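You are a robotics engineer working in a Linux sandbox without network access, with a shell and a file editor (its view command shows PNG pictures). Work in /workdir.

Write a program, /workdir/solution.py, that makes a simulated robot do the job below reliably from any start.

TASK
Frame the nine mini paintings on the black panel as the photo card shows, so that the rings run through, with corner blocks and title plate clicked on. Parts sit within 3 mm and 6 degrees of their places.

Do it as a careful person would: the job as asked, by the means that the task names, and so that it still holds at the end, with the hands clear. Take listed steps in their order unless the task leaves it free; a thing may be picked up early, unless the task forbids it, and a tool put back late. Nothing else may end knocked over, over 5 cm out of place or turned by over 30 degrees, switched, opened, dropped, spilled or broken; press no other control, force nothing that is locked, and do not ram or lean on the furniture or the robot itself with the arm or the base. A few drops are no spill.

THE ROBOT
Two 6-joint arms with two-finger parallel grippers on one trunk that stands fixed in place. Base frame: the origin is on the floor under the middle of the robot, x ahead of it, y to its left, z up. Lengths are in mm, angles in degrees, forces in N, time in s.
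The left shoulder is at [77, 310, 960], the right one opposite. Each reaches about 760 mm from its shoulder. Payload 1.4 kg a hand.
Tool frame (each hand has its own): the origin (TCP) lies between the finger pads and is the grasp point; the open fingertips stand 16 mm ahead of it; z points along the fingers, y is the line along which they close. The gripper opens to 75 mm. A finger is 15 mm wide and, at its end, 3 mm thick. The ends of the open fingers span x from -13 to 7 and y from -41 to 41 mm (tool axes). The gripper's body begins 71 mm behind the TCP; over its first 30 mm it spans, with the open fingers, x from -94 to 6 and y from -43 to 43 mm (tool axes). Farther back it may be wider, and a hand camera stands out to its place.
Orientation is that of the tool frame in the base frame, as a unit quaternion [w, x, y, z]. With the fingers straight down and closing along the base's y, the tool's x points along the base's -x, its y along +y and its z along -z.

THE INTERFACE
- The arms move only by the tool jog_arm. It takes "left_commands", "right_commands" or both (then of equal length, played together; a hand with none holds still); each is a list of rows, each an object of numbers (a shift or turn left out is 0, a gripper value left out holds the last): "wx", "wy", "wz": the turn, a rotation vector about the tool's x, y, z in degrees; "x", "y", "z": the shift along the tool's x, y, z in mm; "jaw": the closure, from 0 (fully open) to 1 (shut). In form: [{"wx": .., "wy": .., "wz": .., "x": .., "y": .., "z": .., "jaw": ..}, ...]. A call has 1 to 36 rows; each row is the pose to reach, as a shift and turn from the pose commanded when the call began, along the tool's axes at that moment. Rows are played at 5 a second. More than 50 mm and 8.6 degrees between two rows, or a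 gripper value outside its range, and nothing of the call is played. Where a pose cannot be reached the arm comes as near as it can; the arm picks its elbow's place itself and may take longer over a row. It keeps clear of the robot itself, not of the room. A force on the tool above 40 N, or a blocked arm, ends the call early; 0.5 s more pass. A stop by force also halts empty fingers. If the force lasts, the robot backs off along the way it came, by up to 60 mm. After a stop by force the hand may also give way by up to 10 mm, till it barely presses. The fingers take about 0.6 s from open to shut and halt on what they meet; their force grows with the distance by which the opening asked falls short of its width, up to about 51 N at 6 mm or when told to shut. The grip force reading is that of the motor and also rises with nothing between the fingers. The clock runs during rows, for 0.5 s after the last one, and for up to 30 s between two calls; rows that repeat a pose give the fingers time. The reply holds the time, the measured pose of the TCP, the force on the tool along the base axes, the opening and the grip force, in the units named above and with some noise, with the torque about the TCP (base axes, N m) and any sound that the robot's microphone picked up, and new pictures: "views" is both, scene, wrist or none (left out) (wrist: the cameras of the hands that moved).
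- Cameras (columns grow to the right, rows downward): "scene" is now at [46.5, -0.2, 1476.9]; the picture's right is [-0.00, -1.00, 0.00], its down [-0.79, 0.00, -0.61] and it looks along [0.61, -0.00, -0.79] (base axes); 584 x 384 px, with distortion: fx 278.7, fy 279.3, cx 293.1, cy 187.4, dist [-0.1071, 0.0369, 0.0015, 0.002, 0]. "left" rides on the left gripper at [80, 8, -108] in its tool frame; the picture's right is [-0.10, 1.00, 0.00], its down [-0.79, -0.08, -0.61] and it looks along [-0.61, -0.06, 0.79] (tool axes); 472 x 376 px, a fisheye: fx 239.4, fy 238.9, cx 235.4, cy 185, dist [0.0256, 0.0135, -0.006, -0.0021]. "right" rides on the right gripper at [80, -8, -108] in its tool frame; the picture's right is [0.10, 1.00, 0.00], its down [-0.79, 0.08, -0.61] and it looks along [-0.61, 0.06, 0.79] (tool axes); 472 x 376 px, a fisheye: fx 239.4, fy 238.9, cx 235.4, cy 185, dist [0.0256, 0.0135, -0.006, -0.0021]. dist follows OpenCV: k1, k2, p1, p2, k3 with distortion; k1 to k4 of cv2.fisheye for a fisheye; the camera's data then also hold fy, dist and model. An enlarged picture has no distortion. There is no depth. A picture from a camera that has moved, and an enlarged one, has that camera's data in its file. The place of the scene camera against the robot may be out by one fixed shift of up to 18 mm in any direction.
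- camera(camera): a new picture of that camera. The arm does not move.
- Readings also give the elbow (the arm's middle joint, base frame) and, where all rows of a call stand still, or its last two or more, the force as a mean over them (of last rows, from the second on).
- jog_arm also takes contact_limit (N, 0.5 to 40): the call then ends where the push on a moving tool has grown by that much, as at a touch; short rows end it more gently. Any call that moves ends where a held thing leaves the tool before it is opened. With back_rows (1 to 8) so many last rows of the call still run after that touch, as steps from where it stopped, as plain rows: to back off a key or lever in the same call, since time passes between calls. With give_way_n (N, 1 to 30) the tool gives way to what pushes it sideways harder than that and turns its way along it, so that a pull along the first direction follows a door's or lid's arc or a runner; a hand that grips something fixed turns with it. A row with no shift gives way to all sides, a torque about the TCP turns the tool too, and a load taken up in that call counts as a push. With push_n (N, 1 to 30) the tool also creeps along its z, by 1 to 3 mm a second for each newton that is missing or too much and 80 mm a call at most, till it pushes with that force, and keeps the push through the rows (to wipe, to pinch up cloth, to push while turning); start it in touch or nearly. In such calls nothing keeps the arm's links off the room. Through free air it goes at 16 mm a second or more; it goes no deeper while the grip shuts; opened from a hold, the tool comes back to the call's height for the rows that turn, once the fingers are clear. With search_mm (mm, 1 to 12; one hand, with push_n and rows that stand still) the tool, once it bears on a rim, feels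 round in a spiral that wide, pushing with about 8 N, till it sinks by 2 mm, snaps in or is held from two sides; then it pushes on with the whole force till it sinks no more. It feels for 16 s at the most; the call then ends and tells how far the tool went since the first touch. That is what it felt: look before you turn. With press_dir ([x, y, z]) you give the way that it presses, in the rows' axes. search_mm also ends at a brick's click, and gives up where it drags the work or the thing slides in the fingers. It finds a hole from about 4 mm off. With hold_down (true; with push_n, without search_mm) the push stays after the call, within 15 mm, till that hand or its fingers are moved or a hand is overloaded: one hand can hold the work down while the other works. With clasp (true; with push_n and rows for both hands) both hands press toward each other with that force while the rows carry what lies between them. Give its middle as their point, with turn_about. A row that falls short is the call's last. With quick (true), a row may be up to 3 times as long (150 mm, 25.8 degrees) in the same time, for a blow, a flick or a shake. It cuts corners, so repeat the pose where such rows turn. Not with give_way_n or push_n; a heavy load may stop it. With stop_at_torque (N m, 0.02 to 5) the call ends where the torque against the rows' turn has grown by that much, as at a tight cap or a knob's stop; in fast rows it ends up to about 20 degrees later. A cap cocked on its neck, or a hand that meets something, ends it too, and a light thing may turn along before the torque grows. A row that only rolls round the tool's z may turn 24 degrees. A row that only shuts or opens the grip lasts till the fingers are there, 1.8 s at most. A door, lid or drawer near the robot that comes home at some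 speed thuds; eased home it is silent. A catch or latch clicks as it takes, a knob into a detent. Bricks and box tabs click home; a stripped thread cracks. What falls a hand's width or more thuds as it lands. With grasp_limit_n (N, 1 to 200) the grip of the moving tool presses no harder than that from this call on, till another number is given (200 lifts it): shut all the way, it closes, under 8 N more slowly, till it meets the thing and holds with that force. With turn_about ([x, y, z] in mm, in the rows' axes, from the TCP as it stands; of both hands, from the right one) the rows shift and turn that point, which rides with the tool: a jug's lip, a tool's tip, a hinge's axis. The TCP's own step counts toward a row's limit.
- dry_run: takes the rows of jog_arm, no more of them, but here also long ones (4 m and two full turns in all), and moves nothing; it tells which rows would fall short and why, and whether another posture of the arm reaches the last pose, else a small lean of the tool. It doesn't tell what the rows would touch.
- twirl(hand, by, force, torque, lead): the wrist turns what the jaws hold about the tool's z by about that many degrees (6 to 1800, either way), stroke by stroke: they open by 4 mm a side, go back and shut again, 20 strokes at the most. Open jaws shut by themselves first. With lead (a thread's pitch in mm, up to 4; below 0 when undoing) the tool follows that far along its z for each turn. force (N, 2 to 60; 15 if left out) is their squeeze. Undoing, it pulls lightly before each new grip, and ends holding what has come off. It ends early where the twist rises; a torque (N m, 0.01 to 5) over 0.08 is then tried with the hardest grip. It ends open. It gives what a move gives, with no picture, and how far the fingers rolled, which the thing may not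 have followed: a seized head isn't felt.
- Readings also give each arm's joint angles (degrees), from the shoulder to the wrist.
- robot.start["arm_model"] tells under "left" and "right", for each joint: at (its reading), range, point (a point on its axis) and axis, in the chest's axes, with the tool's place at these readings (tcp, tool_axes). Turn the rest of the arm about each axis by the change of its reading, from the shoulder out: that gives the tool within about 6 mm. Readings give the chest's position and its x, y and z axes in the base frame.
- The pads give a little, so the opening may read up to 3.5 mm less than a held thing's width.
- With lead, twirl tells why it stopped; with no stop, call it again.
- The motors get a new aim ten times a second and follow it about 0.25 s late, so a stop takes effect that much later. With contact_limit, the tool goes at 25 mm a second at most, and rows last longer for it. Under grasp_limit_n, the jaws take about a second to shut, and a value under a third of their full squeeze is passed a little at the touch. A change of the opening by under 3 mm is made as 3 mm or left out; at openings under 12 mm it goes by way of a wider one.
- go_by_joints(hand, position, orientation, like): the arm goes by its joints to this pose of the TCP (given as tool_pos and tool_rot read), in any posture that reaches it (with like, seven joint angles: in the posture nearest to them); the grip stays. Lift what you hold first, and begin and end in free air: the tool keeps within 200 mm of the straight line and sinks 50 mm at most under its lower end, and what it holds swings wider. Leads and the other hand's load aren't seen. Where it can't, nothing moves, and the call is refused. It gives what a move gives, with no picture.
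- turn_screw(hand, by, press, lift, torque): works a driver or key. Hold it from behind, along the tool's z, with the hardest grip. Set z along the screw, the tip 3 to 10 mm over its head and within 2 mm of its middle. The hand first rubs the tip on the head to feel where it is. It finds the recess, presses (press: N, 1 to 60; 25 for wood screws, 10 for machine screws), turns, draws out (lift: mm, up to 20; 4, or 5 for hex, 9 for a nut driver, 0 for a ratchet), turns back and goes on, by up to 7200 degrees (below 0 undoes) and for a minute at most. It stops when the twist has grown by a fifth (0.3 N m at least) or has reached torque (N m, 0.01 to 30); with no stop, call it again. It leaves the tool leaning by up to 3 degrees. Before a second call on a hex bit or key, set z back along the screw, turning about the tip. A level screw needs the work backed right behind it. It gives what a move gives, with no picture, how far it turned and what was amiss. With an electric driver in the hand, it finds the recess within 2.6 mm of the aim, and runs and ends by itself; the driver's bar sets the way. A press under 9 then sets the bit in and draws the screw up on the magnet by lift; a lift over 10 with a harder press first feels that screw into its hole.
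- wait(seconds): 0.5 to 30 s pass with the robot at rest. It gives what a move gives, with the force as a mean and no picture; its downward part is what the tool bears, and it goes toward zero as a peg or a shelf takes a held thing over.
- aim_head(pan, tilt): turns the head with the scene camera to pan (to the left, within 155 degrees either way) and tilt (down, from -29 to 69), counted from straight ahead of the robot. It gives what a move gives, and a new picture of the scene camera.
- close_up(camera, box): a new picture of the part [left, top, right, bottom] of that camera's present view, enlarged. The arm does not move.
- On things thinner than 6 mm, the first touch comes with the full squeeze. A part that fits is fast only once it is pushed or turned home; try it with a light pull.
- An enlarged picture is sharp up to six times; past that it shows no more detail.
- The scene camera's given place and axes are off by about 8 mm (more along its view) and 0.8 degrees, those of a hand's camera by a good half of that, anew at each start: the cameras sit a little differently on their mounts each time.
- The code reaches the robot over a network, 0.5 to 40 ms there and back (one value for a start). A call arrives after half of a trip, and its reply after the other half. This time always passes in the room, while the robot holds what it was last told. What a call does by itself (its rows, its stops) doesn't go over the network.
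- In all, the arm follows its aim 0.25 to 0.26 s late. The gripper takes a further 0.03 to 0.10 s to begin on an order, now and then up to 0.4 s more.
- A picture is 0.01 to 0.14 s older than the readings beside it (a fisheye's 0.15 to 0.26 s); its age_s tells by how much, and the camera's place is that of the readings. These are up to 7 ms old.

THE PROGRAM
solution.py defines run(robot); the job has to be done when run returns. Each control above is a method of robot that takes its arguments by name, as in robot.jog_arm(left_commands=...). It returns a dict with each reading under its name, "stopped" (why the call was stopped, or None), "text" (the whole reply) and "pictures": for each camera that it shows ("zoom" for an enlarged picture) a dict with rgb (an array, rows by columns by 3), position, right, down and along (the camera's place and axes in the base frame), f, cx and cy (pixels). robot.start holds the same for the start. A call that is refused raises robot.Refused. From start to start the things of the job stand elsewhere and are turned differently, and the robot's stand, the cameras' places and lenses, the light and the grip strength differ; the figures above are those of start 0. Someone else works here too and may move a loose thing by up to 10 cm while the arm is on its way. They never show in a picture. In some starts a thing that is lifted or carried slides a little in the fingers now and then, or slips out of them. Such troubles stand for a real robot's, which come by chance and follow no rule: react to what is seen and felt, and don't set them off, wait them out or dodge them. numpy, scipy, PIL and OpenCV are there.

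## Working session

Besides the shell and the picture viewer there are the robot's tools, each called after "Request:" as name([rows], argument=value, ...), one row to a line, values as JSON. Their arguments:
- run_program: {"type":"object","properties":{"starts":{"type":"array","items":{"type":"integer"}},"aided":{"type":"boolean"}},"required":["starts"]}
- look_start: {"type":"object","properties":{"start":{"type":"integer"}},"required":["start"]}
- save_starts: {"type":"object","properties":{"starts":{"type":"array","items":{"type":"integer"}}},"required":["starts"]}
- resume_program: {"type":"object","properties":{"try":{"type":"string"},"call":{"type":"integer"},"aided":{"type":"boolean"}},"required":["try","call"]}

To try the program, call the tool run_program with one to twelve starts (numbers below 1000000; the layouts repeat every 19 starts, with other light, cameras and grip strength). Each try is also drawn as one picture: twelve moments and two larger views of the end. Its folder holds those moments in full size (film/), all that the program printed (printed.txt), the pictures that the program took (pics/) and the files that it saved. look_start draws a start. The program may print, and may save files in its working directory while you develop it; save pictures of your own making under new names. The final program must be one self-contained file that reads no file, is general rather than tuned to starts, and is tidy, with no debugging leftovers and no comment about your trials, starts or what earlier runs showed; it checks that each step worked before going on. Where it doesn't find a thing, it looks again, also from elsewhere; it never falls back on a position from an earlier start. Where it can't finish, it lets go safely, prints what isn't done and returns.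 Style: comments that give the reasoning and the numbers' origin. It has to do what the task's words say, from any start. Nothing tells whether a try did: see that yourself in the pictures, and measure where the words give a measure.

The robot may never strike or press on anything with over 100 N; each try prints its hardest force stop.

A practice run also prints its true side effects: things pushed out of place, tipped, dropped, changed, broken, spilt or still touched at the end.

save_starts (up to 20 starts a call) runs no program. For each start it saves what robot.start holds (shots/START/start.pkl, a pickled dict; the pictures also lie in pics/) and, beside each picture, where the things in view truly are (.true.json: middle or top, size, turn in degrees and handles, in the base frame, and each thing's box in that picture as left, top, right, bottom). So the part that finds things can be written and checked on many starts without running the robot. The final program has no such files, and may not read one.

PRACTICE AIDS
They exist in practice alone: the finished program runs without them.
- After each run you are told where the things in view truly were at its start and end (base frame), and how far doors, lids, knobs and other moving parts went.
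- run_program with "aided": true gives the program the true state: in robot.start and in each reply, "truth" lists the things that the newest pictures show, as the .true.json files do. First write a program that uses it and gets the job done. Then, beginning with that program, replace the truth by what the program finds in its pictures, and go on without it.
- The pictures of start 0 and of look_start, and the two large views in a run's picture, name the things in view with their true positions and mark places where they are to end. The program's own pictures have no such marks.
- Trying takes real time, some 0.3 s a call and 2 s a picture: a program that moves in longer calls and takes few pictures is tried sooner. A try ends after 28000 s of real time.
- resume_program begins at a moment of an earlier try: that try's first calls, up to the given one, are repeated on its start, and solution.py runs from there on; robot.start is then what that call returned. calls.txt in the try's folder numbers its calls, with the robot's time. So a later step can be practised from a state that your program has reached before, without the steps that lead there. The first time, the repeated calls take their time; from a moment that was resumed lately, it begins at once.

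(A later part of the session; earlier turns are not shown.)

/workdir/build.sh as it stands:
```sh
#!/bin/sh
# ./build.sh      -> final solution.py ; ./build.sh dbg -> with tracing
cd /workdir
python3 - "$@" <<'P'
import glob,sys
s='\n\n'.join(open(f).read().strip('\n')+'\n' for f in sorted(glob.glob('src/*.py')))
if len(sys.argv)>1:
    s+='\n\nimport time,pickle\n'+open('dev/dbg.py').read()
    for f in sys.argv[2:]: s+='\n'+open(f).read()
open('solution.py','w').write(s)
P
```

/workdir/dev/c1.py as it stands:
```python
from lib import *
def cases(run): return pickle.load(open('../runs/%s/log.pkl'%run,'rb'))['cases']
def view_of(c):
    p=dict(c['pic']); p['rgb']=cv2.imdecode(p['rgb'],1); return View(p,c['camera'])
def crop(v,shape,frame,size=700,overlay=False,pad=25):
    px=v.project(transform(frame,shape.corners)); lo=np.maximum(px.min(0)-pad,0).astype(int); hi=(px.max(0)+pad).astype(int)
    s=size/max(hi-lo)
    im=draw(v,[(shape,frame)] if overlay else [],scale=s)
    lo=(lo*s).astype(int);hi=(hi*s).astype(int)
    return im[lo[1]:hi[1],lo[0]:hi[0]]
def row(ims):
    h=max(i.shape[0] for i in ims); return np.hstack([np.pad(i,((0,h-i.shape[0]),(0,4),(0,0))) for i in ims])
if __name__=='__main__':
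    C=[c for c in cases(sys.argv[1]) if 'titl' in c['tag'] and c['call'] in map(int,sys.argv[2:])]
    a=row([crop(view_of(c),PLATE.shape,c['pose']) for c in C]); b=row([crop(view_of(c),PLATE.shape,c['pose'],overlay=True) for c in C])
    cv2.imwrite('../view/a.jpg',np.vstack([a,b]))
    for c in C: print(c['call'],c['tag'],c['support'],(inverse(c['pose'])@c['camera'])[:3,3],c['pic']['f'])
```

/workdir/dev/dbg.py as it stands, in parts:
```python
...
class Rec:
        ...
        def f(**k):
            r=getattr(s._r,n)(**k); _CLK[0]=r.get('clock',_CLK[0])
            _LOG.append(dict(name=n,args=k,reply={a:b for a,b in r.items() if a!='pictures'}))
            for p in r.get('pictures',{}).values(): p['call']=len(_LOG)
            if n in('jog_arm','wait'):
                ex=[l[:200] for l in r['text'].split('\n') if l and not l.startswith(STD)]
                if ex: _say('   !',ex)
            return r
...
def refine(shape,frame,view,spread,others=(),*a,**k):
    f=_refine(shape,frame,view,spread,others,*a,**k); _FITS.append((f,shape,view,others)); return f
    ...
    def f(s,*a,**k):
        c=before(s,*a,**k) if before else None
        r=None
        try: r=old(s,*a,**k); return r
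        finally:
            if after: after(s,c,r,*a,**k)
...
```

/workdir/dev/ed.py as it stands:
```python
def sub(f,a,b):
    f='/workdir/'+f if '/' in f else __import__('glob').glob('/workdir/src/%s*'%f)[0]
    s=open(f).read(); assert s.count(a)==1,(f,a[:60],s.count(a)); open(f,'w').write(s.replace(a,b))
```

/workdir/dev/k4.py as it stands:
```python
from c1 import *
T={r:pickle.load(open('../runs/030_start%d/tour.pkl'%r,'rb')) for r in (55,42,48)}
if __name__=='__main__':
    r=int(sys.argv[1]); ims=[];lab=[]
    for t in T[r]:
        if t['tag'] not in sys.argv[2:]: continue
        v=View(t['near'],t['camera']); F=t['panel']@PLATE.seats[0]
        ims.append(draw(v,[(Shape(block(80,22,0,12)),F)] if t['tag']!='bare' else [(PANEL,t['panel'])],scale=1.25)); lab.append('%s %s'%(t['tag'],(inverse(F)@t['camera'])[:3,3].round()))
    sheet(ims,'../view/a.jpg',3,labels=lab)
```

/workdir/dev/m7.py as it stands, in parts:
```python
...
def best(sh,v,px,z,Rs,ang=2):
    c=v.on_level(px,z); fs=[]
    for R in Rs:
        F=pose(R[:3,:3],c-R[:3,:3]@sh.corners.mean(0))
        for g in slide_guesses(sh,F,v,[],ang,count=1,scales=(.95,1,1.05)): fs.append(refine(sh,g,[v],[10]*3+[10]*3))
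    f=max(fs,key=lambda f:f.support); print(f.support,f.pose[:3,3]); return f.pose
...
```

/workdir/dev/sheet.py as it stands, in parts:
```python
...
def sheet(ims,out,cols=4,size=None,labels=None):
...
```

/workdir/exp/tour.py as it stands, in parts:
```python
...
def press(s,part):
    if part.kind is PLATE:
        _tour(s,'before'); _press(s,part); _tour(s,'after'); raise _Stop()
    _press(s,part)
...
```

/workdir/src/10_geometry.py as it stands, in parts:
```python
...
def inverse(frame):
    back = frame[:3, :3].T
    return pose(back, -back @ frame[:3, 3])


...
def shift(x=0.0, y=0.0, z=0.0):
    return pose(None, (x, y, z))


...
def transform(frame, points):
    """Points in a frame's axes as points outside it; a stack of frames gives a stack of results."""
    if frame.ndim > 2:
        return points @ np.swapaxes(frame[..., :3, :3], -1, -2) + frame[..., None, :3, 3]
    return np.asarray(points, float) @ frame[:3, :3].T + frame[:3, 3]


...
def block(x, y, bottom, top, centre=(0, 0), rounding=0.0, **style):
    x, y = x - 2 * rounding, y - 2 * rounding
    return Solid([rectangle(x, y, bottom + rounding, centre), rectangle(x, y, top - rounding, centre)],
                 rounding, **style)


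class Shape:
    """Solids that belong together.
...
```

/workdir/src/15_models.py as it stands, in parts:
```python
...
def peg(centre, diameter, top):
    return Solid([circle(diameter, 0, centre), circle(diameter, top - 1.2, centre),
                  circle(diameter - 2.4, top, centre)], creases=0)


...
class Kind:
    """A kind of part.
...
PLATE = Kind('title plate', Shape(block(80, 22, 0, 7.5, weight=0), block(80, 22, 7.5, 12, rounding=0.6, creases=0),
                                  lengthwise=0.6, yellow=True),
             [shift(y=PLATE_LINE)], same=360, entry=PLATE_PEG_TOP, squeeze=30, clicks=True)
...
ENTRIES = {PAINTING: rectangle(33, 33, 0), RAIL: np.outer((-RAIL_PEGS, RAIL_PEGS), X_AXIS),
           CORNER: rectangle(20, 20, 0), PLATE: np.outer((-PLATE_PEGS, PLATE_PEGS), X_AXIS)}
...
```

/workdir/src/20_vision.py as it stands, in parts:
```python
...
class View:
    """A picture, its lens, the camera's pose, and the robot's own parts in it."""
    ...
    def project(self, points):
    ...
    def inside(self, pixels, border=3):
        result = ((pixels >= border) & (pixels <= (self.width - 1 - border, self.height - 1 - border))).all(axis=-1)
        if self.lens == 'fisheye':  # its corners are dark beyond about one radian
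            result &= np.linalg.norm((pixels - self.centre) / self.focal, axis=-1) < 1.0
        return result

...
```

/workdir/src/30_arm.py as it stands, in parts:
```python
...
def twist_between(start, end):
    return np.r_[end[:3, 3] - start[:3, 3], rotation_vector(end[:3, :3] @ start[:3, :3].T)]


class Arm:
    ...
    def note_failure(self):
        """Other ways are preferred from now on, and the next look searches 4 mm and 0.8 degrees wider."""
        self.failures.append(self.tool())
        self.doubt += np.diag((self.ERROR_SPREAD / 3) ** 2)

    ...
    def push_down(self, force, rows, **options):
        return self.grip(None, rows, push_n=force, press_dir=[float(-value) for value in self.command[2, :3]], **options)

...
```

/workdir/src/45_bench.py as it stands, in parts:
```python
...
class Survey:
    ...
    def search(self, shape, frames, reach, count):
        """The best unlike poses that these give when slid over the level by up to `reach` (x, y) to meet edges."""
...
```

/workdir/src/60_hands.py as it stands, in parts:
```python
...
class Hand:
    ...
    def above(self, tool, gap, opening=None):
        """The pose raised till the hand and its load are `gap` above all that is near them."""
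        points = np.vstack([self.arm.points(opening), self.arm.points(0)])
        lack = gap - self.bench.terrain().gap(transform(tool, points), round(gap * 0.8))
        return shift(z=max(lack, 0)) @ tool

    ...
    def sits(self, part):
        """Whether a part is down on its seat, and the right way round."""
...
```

```bash
cd /workdir/dev && cat > k5.py <<'EOF'
from k4 import *
def flat(t,h,w=90,hh=30,step=0.1):
    v=View(t['near'],t['camera']); return v.flat(t['panel']@PLATE.seats[0]@shift(z=h),w,hh,step)
ims=[]
for r in T:
  for tag in ('before','after'):
    ts=[t for t in T[r] if t['tag']==tag]; best=[]
    for h in np.arange(8,18,0.25):
        F=[flat(t,h,66,12,0.2).mean(2) for t in ts]; F=[(f-f.mean())/f.std() for f in F]
        best.append((np.mean(F,0).std(),h))
    s,h=max(best); print(r,tag,'top',h,'agree %.2f'%s)
    m=np.median([flat(t,h) for t in ts],0); ims.append(m[:,:,::-1].astype(np.uint8))
    g=m.mean(2); px=g[110:190].mean(0); py=g[:,110:150].mean(1)
    def edges(p,c):
        d=np.gradient(cv2.GaussianBlur(p[None],(0,0),1.5)[0]); from scipy.signal import find_peaks
        k=find_peaks(abs(d),height=0.6)[0]; return ' '.join('%.1f(%.0f)'%((i+.5)*.1-c,d[i]) for i in k if abs((i+.5)*.1-c)>c-10)
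    print('   x',edges(px,45),'  y',edges(py[::-1].copy(),15))
sheet(ims,'../view/a.jpg',2)
EOF
python3 k5.py
```

```text
55 before top 12.75 agree 0.72
   x -40.9(-1) -39.6(16) -39.0(1) -38.4(-3) -37.8(-3) 37.7(1) 38.2(-6) 38.6(3) 39.4(-13)   y -14.2(5) -13.8(-4) -12.9(6) -11.8(-1) -11.1(10) -10.6(-3) -9.9(15) -9.3(-5) -8.8(-6) 8.8(-2) 9.2(8) 10.4(-16) 11.0(-9) 11.8(-1) 13.8(-1)
55 after top 11.75 agree 0.73
   x -40.9(-1) -40.0(14) -39.0(8) -38.5(-4) 38.0(-5) 38.5(2) 39.2(-16)   y -14.3(4) -13.8(-2) -12.8(6) -12.2(-1) -10.9(11) -10.3(-4) -9.8(14) -9.1(-4) -8.8(-4) 8.9(-2) 9.2(7) 10.4(-17) 11.0(-8) 13.6(-2)
42 before top 13.0 agree 0.79
   x -39.2(12) -38.1(5) 37.5(-1) 38.0(-1) 38.8(4) 39.6(-11) 40.5(-6) 41.1(2) 41.5(-1) 42.1(-2)   y -14.4(2) -13.9(-2) -13.2(6) -11.3(4) -11.1(5) -10.2(8) -9.2(3) 9.1(-4) 10.4(-9) 11.0(-5) 11.6(-2) 13.2(1) 13.8(-1)
42 after top 11.75 agree 0.77
   x -39.4(10) -38.6(6) 37.7(-2) 39.0(5) 39.8(-11) 40.4(-10) 41.1(3) 41.6(-2) 42.5(2) 43.0(-2) 44.1(1)   y -14.4(3) -13.8(-2) -13.3(4) -11.7(5) -10.4(6) -9.6(6) 8.2(-1) 9.0(-7) 10.2(-6) 10.8(-5)
48 before top 13.0 agree 0.79
   x -40.5(1) -39.5(10) -39.1(-2) -38.8(7) -37.9(5) 38.0(-9) 38.4(-9) 39.6(-6) 40.6(-1)   y -14.4(1) -13.8(-9) -13.2(6) -11.6(5) -10.8(-3) -10.3(6) -9.6(7) 8.0(1) 9.1(-7) 9.9(-4) 10.4(-2) 11.0(-9) 13.1(1)
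48 after top 11.75 agree 0.76
   x -39.8(13) -39.4(-2) -38.5(8) -38.0(1) 38.1(-10) 39.2(-7) 39.8(-3) 40.5(-1)   y -14.7(-1) -13.8(-7) -13.1(4) -11.3(5) -10.8(-4) -10.4(5) -9.3(9) -8.8(-1) 8.1(1) 9.1(-9) 9.7(2) 10.2(-5) 11.0(-12) 13.1(1)
```

View /workdir/view/a.jpg

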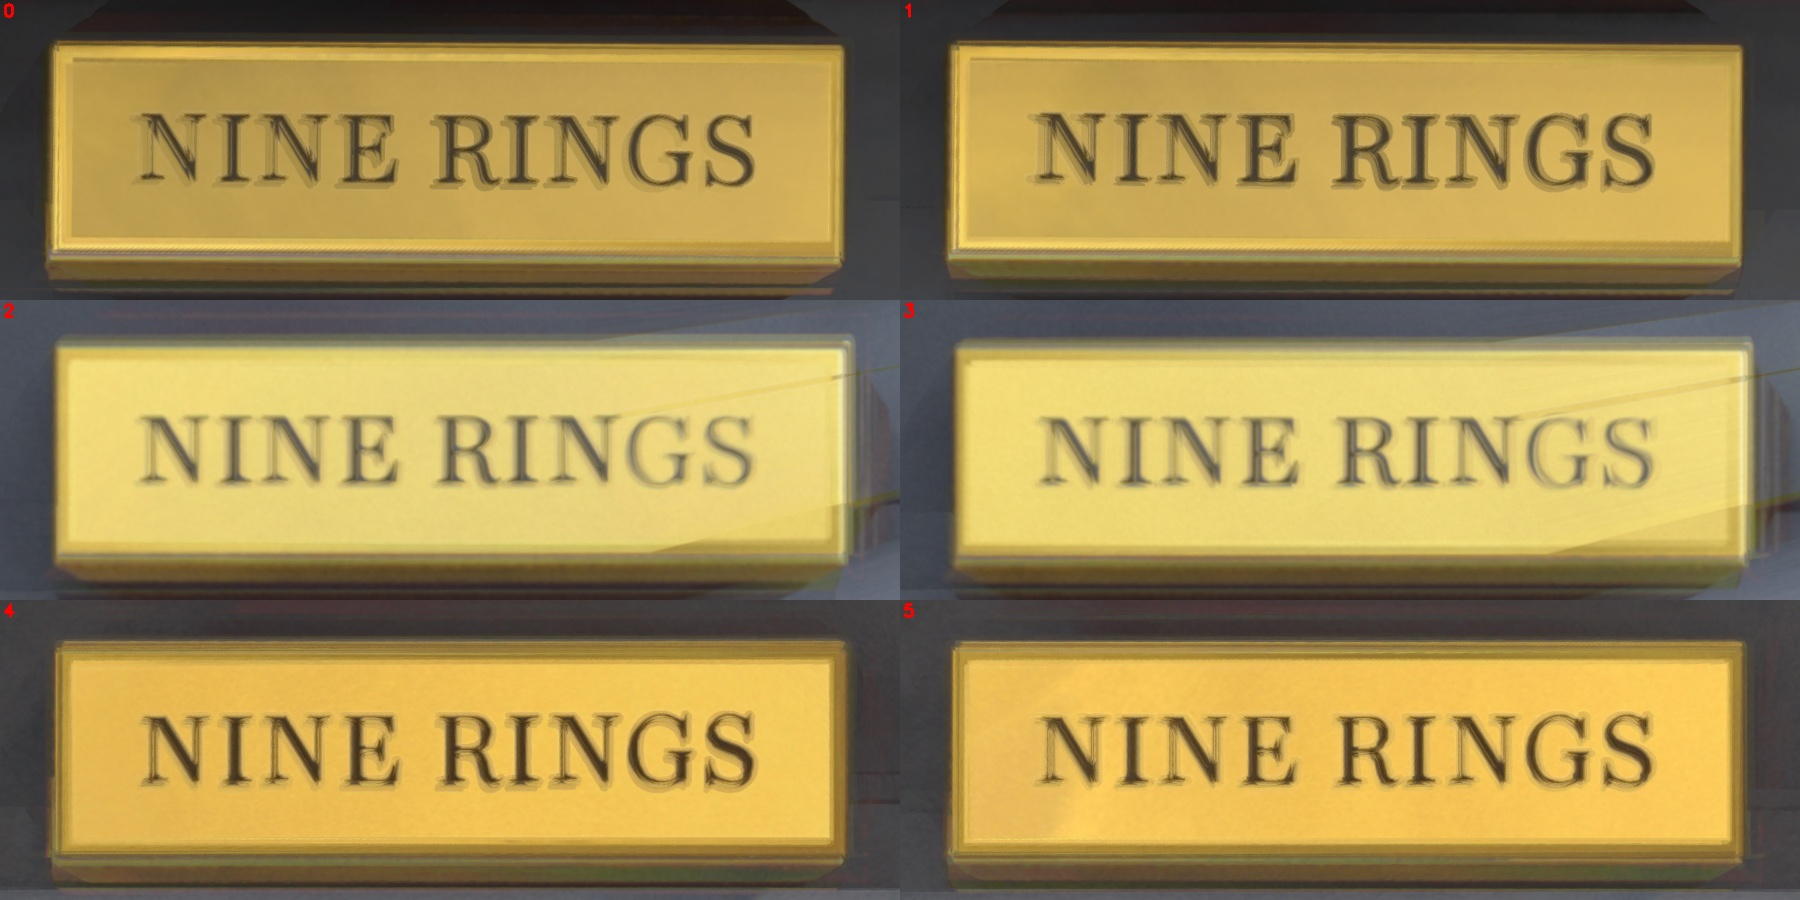

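```bash
cd /workdir/dev && cat > k6.py <<'EOF'
from k4 import *
good={'017_start42':72,'017_start44':144,'017_start46':56,'017_start48':55,'017_start49':818,'016_start39':76,'016_start50':84,'016_start52':222,'027_start42':94,'027_start54':196,'027_start55':83+13,'025_start54':207,'025_start55':83,'030_start48':101}
bad={'027_start51':65,'025_start54':169}
D=[]
for g,dd in ((1,good),(0,bad)):
  for run,call in dd.items():
    C=cases(run); c=[c for c in C if c['tag']=='panel' and c['call']==call][0]
    v=view_of(c); k=[k for k in C if k['tag']=='mount']
    h=min(c['opening'],key=lambda h:abs(c['opening'][h]-28.5))
    D.append((run,g,c,v,c['pose']@PLATE.seats[0]))
def shape(L,W,r,lw=0.6,lo=7.5): return Shape(block(80,22,0,lo,weight=0),block(L,W,lo,11.8,rounding=r,creases=0),lengthwise=lw,yellow=True)
if __name__=='__main__':
  for L,W,r in ((80,22,.6),(79.4,21.4,.4),(79,21,.3),(78.6,20.8,.3)):
    S=shape(L,W,r); R=[]
    for run,g,c,v,F in D:
        eye=(inverse(F)@v.camera)[:3,3]; ray=(F[:3,:3]@eye)/eye[2]
        fits=[refine(S,shift(*ray*h)@shift(z=1.1)@F,v,[5,5,5,1,1,2],(),(5,3,3),prior=shift(z=1.1)@F) for h in (-2,0,2,4)]
        f=max(fits,key=lambda f:f.support); t=twist_between(np.eye(4),inverse(F)@f.pose); R.append((*t[:3],f.support))
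    R=np.array(R); n=len(good); print(L,W,r,'mean',R[:n].mean(0),'sd',R[:n].std(0)); print('    z',R[:,2].round(1)); print('    x',R[:,0].round(1))
EOF
python3 k6.py
```

```text
80 22 0.6 mean [-0.2  -0.05 -0.84  0.87] sd [1.31 0.3  1.69 0.11]
    z [-1.7 -4.6 -0.5 -1.3 -2.2  0.6 -1.1 -0.1 -1.1 -2.1  0.2  3.1  0.3 -1.2  3.1  2.5]
    x [-1.1  3.7 -1.1 -0.6 -1.8  0.7 -0.5 -0.1 -1.4 -1.1  0.2 -0.   0.8 -0.6  0.8  0.8]
79.4 21.4 0.4 mean [0.   0.04 1.29 0.84] sd [1.17 0.32 1.46 0.1 ]
    z [ 0.1  1.7  0.5  0.3 -0.3  2.3  0.6  1.7  2.1 -1.1  1.8  5.2  1.9  1.2  4.1  4. ]
    x [-0.3 -1.3 -0.2  0.4 -0.7  2.4  0.7  0.9  1.3 -0.5 -1.8 -1.1 -1.2  1.3  1.4  1.6]
79 21 0.3 mean [0.26 0.13 2.36 0.8 ] sd [1.86 0.36 1.6  0.1 ]
    z [ 0.5  2.9  1.2  1.5  1.   3.5  1.8  2.9  3.3 -0.2  2.7  6.6  2.9  2.5  4.6  6.3]
    x [-0.  -1.8  0.6  1.2 -0.   3.6  1.5  1.6  2.  -0.  -3.  -1.8 -2.4  2.2  1.7  2.4]
78.6 20.8 0.3 mean [0.81 0.21 3.43 0.8 ] sd [2.61 0.41 1.66 0.1 ]
    z [1.  3.9 1.8 3.2 4.3 4.3 2.7 4.9 4.1 0.5 3.3 7.5 3.6 3.  4.6 5.2]
    x [ 0.3 -2.2  1.1  2.6  3.4  4.5  2.   3.6  2.5  0.4 -3.8 -2.2 -3.2  2.5  1.8  2.4]
```

```bash
cd /workdir/dev && cat > k7.py <<'EOF'
from k4 import *
ims=[]
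for r in (55,48):
  for t in [t for t in T[r] if t['tag']=='bare'][:6]:
    v=View(t['near'],t['camera']); F=t['panel']@PLATE.seats[0]
    for a in (-1,1):
        S=Shape(peg((a*25,0),5.5,7))
        if v.inside(v.project(transform(F,S.corners)),10).all() and a==1:
            ims+= [crop(v,S,F,280,False,10),crop(v,S,F,280,True,10)]
sheet(ims,'../view/a.jpg',6)
EOF
python3 k7.py
```

```text
(no output)
```

View /workdir/view/a.jpg

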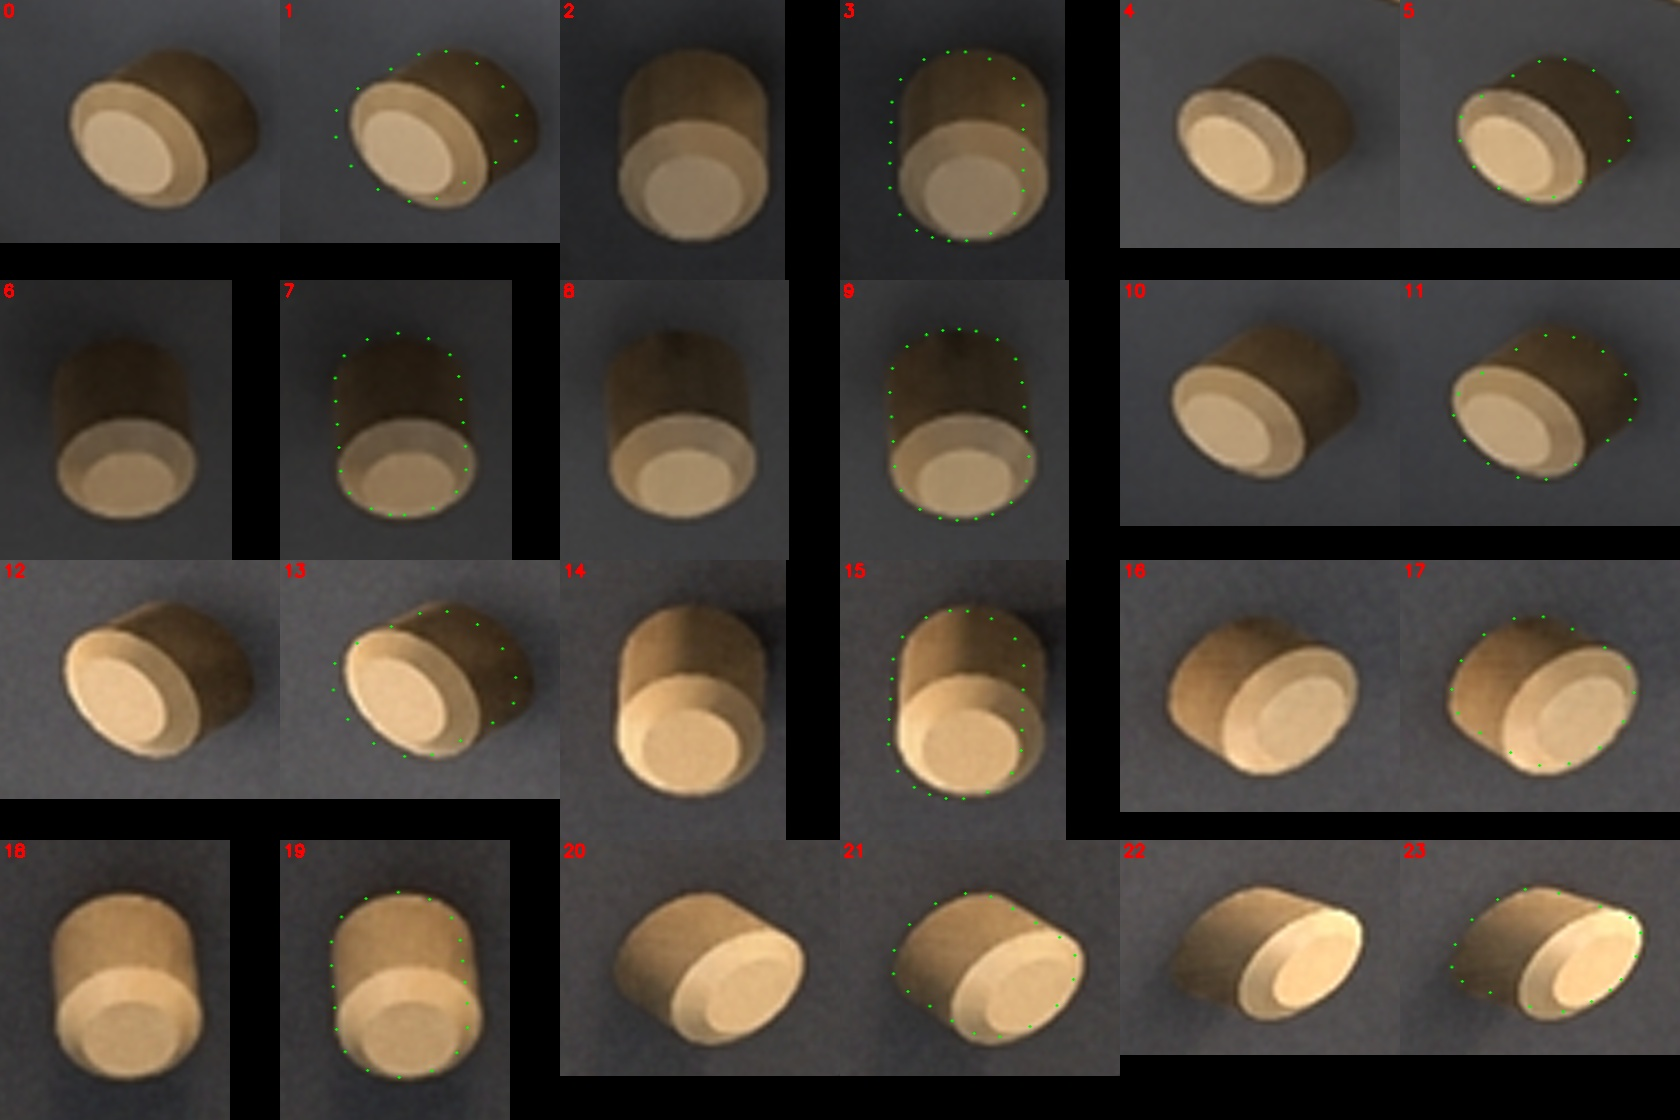

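```bash
cd /workdir/dev && cat > k8.py <<'EOF'
import re,glob,numpy as np,sys
np.set_printoptions(suppress=True,linewidth=200,precision=1)
D={}; S={}
for f in [f for p in sys.argv[1:] for f in sorted(glob.glob('../runs/%s*/trace.txt'%p))]:
    L=open(f).read().split('\n'); kind=None
    for i,l in enumerate(L):
        m=re.search(r'STEP (\w+)',l)
        if m: kind=m.group(1)
        if 'lower short' in l:
            n=[x for x in L[i+1:i+4] if 'zmax' in x]
            if n and ' load ' in L[i+1]: S.setdefault(kind,[]).append(float(n[0].split('zmax')[1]))
        m=re.search(r'SITS (\w+).*? (True|False|None) s\S+ n\S+ (.*)',l)
        if m and m.group(2)=='True':
            fits=[(float(a),np.array(b.split(),float)) for a,b in re.findall(r'([\d.]+)\[([^]]*)\]',m.group(3))]
            s,t=max(((a+0.05*(k==0),b) for k,(a,b) in enumerate(fits)),key=lambda x:x[0])
            half={'rail':60,'painting':16,'corner':10,'title':25}[m.group(1)]
            D.setdefault(m.group(1),[]).append((t[2]+half*np.radians(np.hypot(t[3],t[4])),f.split('/')[2],l.split()[0]))
        elif m: print(f.split('/')[2],' '.join(l.split())[:150])
for k,v in D.items():
    z=np.array([x[0] for x in v]); print(k,len(z),'pct',np.percentile(z,[5,25,50,75,90,95]),[(round(a,1),b,c) for a,b,c in sorted(v)[-4:]])
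for k,v in S.items(): print('seat',k,np.histogram(v,np.arange(-3,17))[0])
print('bins',np.arange(-3,16))
EOF
python3 k8.py 016 017 025 027 | sed 's/np.float64//g'
```

```text
016_start47 180 220 SITS title plate None s0.22 n194/3 0.09[ 0.2 -0.1 2.3 -0.2 0.1 0.1] 0.09[ 0.3 -0.2 1.7 0.1 0.2 0.1] 0.22[ 1.5 0.1 6.3 -0. 1.1 0.1]
016_start47 856 1066 SITS corner block None s0.06 n103/3 0.06[-0.1 0.1 1.2 -0.2 -0.3 -0.5] 0.06[ 0.2 -0.1 2.9 0.2 0.4 0.3] 0.06[ 0. -0.3 5. 0.8 0. 0.8]
025_start54 179 222 SITS title plate False s0.85 n82/3 0.66[-0.2 1.6 -1.9 1.5 0.4 -0.1] 0.70[-0.1 1.2 -0.7 -0.4 0.3 0. ] 0.85[0. 0. 0. 0. 0. 0.]
title 20 pct [-1.8 -0.2  0.2  1.5  2.8  2.9] [((2.6), '025_start54', '169'), ((2.8), '027_start51', '74'), ((2.9), '027_start51', '83'), ((3.4), '027_start51', '65')]
rail 75 pct [-1.6 -0.1  0.3  0.7  1.3  1.6] [((1.6), '017_start46', '126'), ((1.6), '025_start42', '141'), ((2.2), '016_start47', '645'), ((3.2), '017_start44', '87')]
corner 56 pct [0.9 1.6 2.  2.5 3.  3.3] [((3.2), '027_start51', '739'), ((3.6), '027_start54', '743'), ((3.8), '016_start47', '678'), ((4.2), '016_start47', '1016')]
painting 123 pct [0.3 0.9 1.2 1.5 1.7 1.8] [((1.9), '016_start50', '347'), ((2.0), '016_start47', '217'), ((2.2), '016_start47', '548'), ((2.8), '016_start39', '590')]
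seat title [1 0 1 8 1 2 4 1 0 0 0 0 0 0 0 0 0 0 0]
seat rail [ 0  1 10 28 18  3  0  0  0  0  0  1  1  1  0  1  1  0  0]
seat corner [ 0  0  0  0  0  1  0  5 23 12 12  1  1  5  1  2  1  0  2]
seat painting [ 0  0  0 34 72  9  1  0  0  0  1  0  0  0  0  0  0  0  0]
bins [-3 -2 -1  0  1  2  3  4  5  6  7  8  9 10 11 12 13 14 15]
```

```bash
cd /workdir/dev && cat ed.py && grep -n "looks" ../src/*.py dbg.py && python3 - <<'EOF'
from ed import sub
sub('15','''# The title plate is a slab of brass on a dark base. Its label and its gleams make edges 2 mm
# inside its outline, so only that outline counts.
PLATE = Kind('title plate', Shape(block(80, 22, 0, 7.5, weight=0), block(80, 22, 7.5, 12, rounding=0.6, creases=0),
                                  lengthwise=0.6, yellow=True),''','''# The title plate is a slab of brass on a dark base. Its label and its gleams make edges 2 mm
# inside its outline, so only that outline counts. The outermost 0.3 mm of its round rim look dark.
PLATE = Kind('title plate',
             Shape(block(80, 22, 0, 7.5, weight=0), block(79.4, 21.4, 7.5, 11.8, rounding=0.4, creases=0),
                   lengthwise=0.6, yellow=True),''')
sub('15','''        self.looks = 0          # how often a hand has looked at it on its seat''','''        self.presses = 0        # how often it has been pressed for that''')
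sub('60','''        part.grip, part.clicked, part.looks = (arm, grasp), False, 0''','''        part.grip, part.clicked = (arm, grasp), False''')
sub('60','''            if holes[:, 2].max() - offset[2] < (drop + 2.5 + kind.entry) / 2:''','''            if arm.snaps > snaps or holes[:, 2].max() - offset[2] < (drop + 2.5 + kind.entry) / 2:''')
sub('60','''        part.looks += 1
        if self.sits(part) and part.kind.clicks and not part.clicked:
            self.press(part)
        part.home = part.seat is not None and (part.clicked or not part.kind.clicks or part.looks > 2)
''','''        if self.sits(part) and part.kind.clicks and not part.clicked:
            self.press(part)
            # What gives no click stands on the tips of its pegs, which hardly shows from above.
            if not part.clicked and part.presses < self.MOST_PRESSES:
                print(f'No click from the {part}: it is seated anew.')
                part.seat, part.pose = None, shift(z=part.kind.entry) @ part.pose
                self.arm.note_failure()
        part.home = part.seat is not None
''')
sub('60','''        if doubtful or holes[:, 2].max() > kind.entry - 2.5 or np.abs(holes[:, :2]).max() > 3:''','''        # The limit is halfway up the pegs, from the 1 mm that a click takes.
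        if doubtful or holes[:, 2].max() > (1 + kind.entry) / 2 or np.abs(holes[:, :2]).max() > 3:''')
sub('60','''        arm.push_down(26 if part.looks < 2 else 30, 8)  # push fits are said to take up to about 25 N
        part.clicked = arm.snaps > snaps''','''        arm.push_down(30 if part.presses else 26, 8)  # push fits are said to take up to about 25 N
        part.clicked, part.presses = arm.snaps > snaps, part.presses + 1''')
sub('60','''    LEANING_DOUBT = np.array([3.0, 3.0, 2.5, 4.0, 4.0, 3.0])
''','''    LEANING_DOUBT = np.array([3.0, 3.0, 2.5, 4.0, 4.0, 3.0])
    MOST_PRESSES = 4
''')
EOF
cat > k9.py <<'EOF'
from k6 import *
kind=PLATE
for prior in ([1,1,5,2,2,2],[2,2,5,2,2,2],[3,3,5,1,1,2]):
    R=[]
    for run,g,c,v,seat in D:
        fits=[refine(kind.shape, shift(z=h)@seat, v, prior, (), (5,3,3), prior=seat) for h in (0,kind.entry/2,kind.entry)]
        fit=max(fits,key=lambda fit: fit.support+0.05*(fit is fits[0]))
        holes=transform(inverse(seat)@fit.pose,ENTRIES[kind])-ENTRIES[kind]; R.append((holes[:,2].max(),np.abs(holes[:,:2]).max()))
    print(prior,np.array(R).T.round(1))
EOF
python3 k9.py
```

```text
def sub(f,a,b):
    f='/workdir/'+f if '/' in f else __import__('glob').glob('/workdir/src/%s*'%f)[0]
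    s=open(f).read(); assert s.count(a)==1,(f,a[:60],s.count(a)); open(f,'w').write(s.replace(a,b))
../src/15_models.py:97:        self.looks = 0          # how often a hand has looked at it on its seat
../src/45_bench.py:431:        """Follows the panel, keeps the parts that are still where they were, and looks for the others."""
../src/45_bench.py:444:                part.home &= part.looks > 2 or (score > 0.35 and self.seems_home(survey, part, fit))
../src/45_bench.py:454:        """Whether a seated part looks right from the head, to which a raised part seems shifted."""
../src/60_hands.py:2:# The work of one hand. It looks before and after each step.
../src/60_hands.py:270:        part.grip, part.clicked, part.looks = (arm, grasp), False, 0
../src/60_hands.py:376:        part.looks += 1
../src/60_hands.py:379:        part.home = part.seat is not None and (part.clicked or not part.kind.clicks or part.looks > 2)
../src/60_hands.py:421:        arm.push_down(26 if part.looks < 2 else 30, 8)  # push fits are said to take up to about 25 N
[1, 1, 5, 2, 2, 2] [[2.1 1.6 0.6 1.1 0.2 1.6 0.4 1.5 2.3 0.8 0.9 5.4 1.3 1.  4.2 3.7]
 [0.3 0.8 1.2 1.1 0.6 1.5 0.4 0.6 1.1 0.4 0.6 1.  0.4 1.  1.2 1.3]]
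[2, 2, 5, 2, 2, 2] [[2.3 1.7 0.4 1.7 0.1 2.5 0.5 1.7 3.1 1.6 1.3 5.9 1.6 1.8 5.8 4.7]
 [0.4 0.8 1.4 1.5 0.6 2.3 0.4 0.7 1.5 0.4 1.2 1.2 0.8 1.5 2.  1.7]]
[3, 3, 5, 1, 1, 2] [[ 0.5  2.1  0.5  1.5 -0.2  2.5  0.7  1.7  2.5  0.9  1.5  5.5  1.8  1.4  4.5  4.3]
 [ 0.3  1.3  1.3  1.4  0.7  2.3  0.6  0.8  1.2  0.3  1.4  1.   0.9  1.3  1.4  1.6]]
```

```bash
cd /workdir/dev && python3 - <<'EOF'
from ed import sub
sub('15','''        self.presses = 0        # how often it has been pressed for that''','''        self.presses = 0        # how often it has been pressed for a click
        self.looks = 0          # how often a hand has looked at it on its seat''')
sub('60','''        part.grip, part.clicked = (arm, grasp), False''','''        part.grip, part.clicked, part.looks = (arm, grasp), False, 0''')
sub('60','''        if self.sits(part) and part.kind.clicks and not part.clicked:''','''        part.looks += 1
        if self.sits(part) and part.kind.clicks and not part.clicked:''')
sub('60','''view, [1, 1, 5, 2, 2, 2], bench''','''view, [1.5, 1.5, 5, 2, 2, 2], bench''')
EOF
sed -i 's/for prior in .*/for prior in ([1.5,1.5,5,2,2,2],):/' k9.py; python3 k9.py; sed -n 420,470p ../src/45_bench.py; cat replay2.py
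```

```text
[1.5, 1.5, 5, 2, 2, 2] [[2.2 1.7 0.5 1.6 0.1 2.2 0.4 1.6 2.9 1.5 1.1 5.8 1.5 1.5 5.2 4.9]
 [0.3 0.8 1.4 1.4 0.6 2.  0.4 0.7 1.4 0.4 1.  1.1 0.6 1.3 1.7 1.8]]

    def seen_twice(self, kind, middle, eye):
        """Notes a faint fit, and tells whether it was also seen from elsewhere. Chance edges line up from one place only."""
        self.hints.append((kind, middle, eye))
        return any(other is kind and length(place - middle) < 8 and length(origin - eye) > 100
                   for other, place, origin in self.hints)

    def is_vacant(self, point):
        return all(part.shape.distance(transform(inverse(part.pose), point[None]))[0] > 6 for part in self.lying())

    def review(self, survey, least):
        """Follows the panel, keeps the parts that are still where they were, and looks for the others."""
        assembly, doubted = self.assembly(), []
        fits = [refine(assembly, frame, survey.view, [10, 10, 0.5, 0.1, 0.1, 3])
                for frame in survey.search(assembly, [self.panel @ turn(z=yaw) for yaw in (-4, -2, 0, 2, 4)], (16, 16), 2)]
        fit = max(fits, key=lambda fit: fit.support, default=Fit(None))
        if fit.support < 0.55:
            fit = find_panel(survey, assembly, self.panel[2, 3], 0)
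        if fit.support > 0.45:
            self.move_panel(shift(*fit.pose[:2, 3], self.panel[2, 3]) @ turn(z=heading(fit.pose[:3, 0])))
        for part in self.lying():
            fit = refine(part.shape, part.pose, survey.view, [4, 4, 0.5, 0.5, 0.5, 5], self.things(part), (5, 3, 3))
            score = self.score(survey, part.kind, fit)
            if part.seat is not None:
                part.home &= part.looks > 2 or (score > 0.35 and self.seems_home(survey, part, fit))
                continue
            if score > self.SURE:
                part.pose = fit.pose
            elif not part.unseen:  # one that has shifted along its length still fits somewhat, so it is sought anew
                self.parts.remove(part)
                doubted.append((part.kind, score + 0.05, fit.pose))
        self.find_parts(survey, least, doubted)

    def seems_home(self, survey, part, fit):
        """Whether a seated part looks right from the head, to which a raised part seems shifted."""
        if part.kind is PAINTING:
            likeness = self.card.likeness(survey.view, part.pose)
            if likeness[part.cell, 0] < likeness.max() - 0.03:
                return False
        distance, angle = apart(fit.pose, part.pose)
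        return distance < 2.5 and angle < 4

    def name_paintings(self, survey):
        """Gives each new painting its cell of the card, and turns its frame the way the card has it."""
        new = [part for part in self.parts if part.kind is PAINTING and part.cell is None]
        cells = sorted(set(range(len(CELLS))) - {part.cell for part in self.parts})
        if new:
            likeness = np.array([self.card.likeness(survey.view, part.pose)[cells] for part in new])
            for index, choice in zip(*linear_sum_assignment(likeness.max(axis=2), maximize=True)):
                new[index].cell = cells[choice]
                new[index].pose = new[index].pose @ turn(z=90 * likeness[index, choice].argmax())
"""replay2.py RUN: plays a run's replies to the present solution.py until the calls differ; catches crashes early"""
import sys,os,pickle,json,glob,cv2,numpy as np,tempfile
run=sys.argv[1]; D='/workdir/runs/'+run
L=pickle.load(open(D+'/log.pkl','rb'))['log']
N=sorted((os.path.basename(f)[:-5] for f in glob.glob(D+'/pics/*.json') if 'true' not in f),key=lambda s:int(s.split('_')[0]))
def pic(n):
    p=json.load(open(D+'/pics/%s.json'%n)); p['rgb']=np.ascontiguousarray(cv2.imread(D+'/pics/%s.png'%n)[:,:,::-1]); return p
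n=int(run.split('start')[1])
class Stop(BaseException): pass
class Fake:
    class Refused(Exception): pass
    def __init__(s):
        s.start=pickle.load(open('/workdir/shots/%d/start.pkl'%n,'rb')); s.i=0; s.p=3
    def __getattr__(s,name):
        def f(**k):
            if s.i>=len(L) or L[s.i]['name']!=name: print(run,'diverged',s.i,len(L)); raise Stop
            r=dict(L[s.i]['reply']); s.i+=1
            if name in('aim_head','camera','close_up'):
                r['pictures']={'zoom' if name=='close_up' else 'scene':pic(N[s.p])}; s.p+=1
            return r
        return f
os.makedirs('/tmp/rp_'+run,exist_ok=True); os.chdir('/tmp/rp_'+run)
G={}; exec(open('/workdir/solution.py').read(),G); R=Fake()
try: G['run'](R)
except Stop: pass
```

```bash
cd /workdir && ./build.sh dbg && cd dev && (timeout 300 python3 replay2.py 025_start54 2>&1 | tail -3)
```

```text
025_start54 diverged 129 257
```

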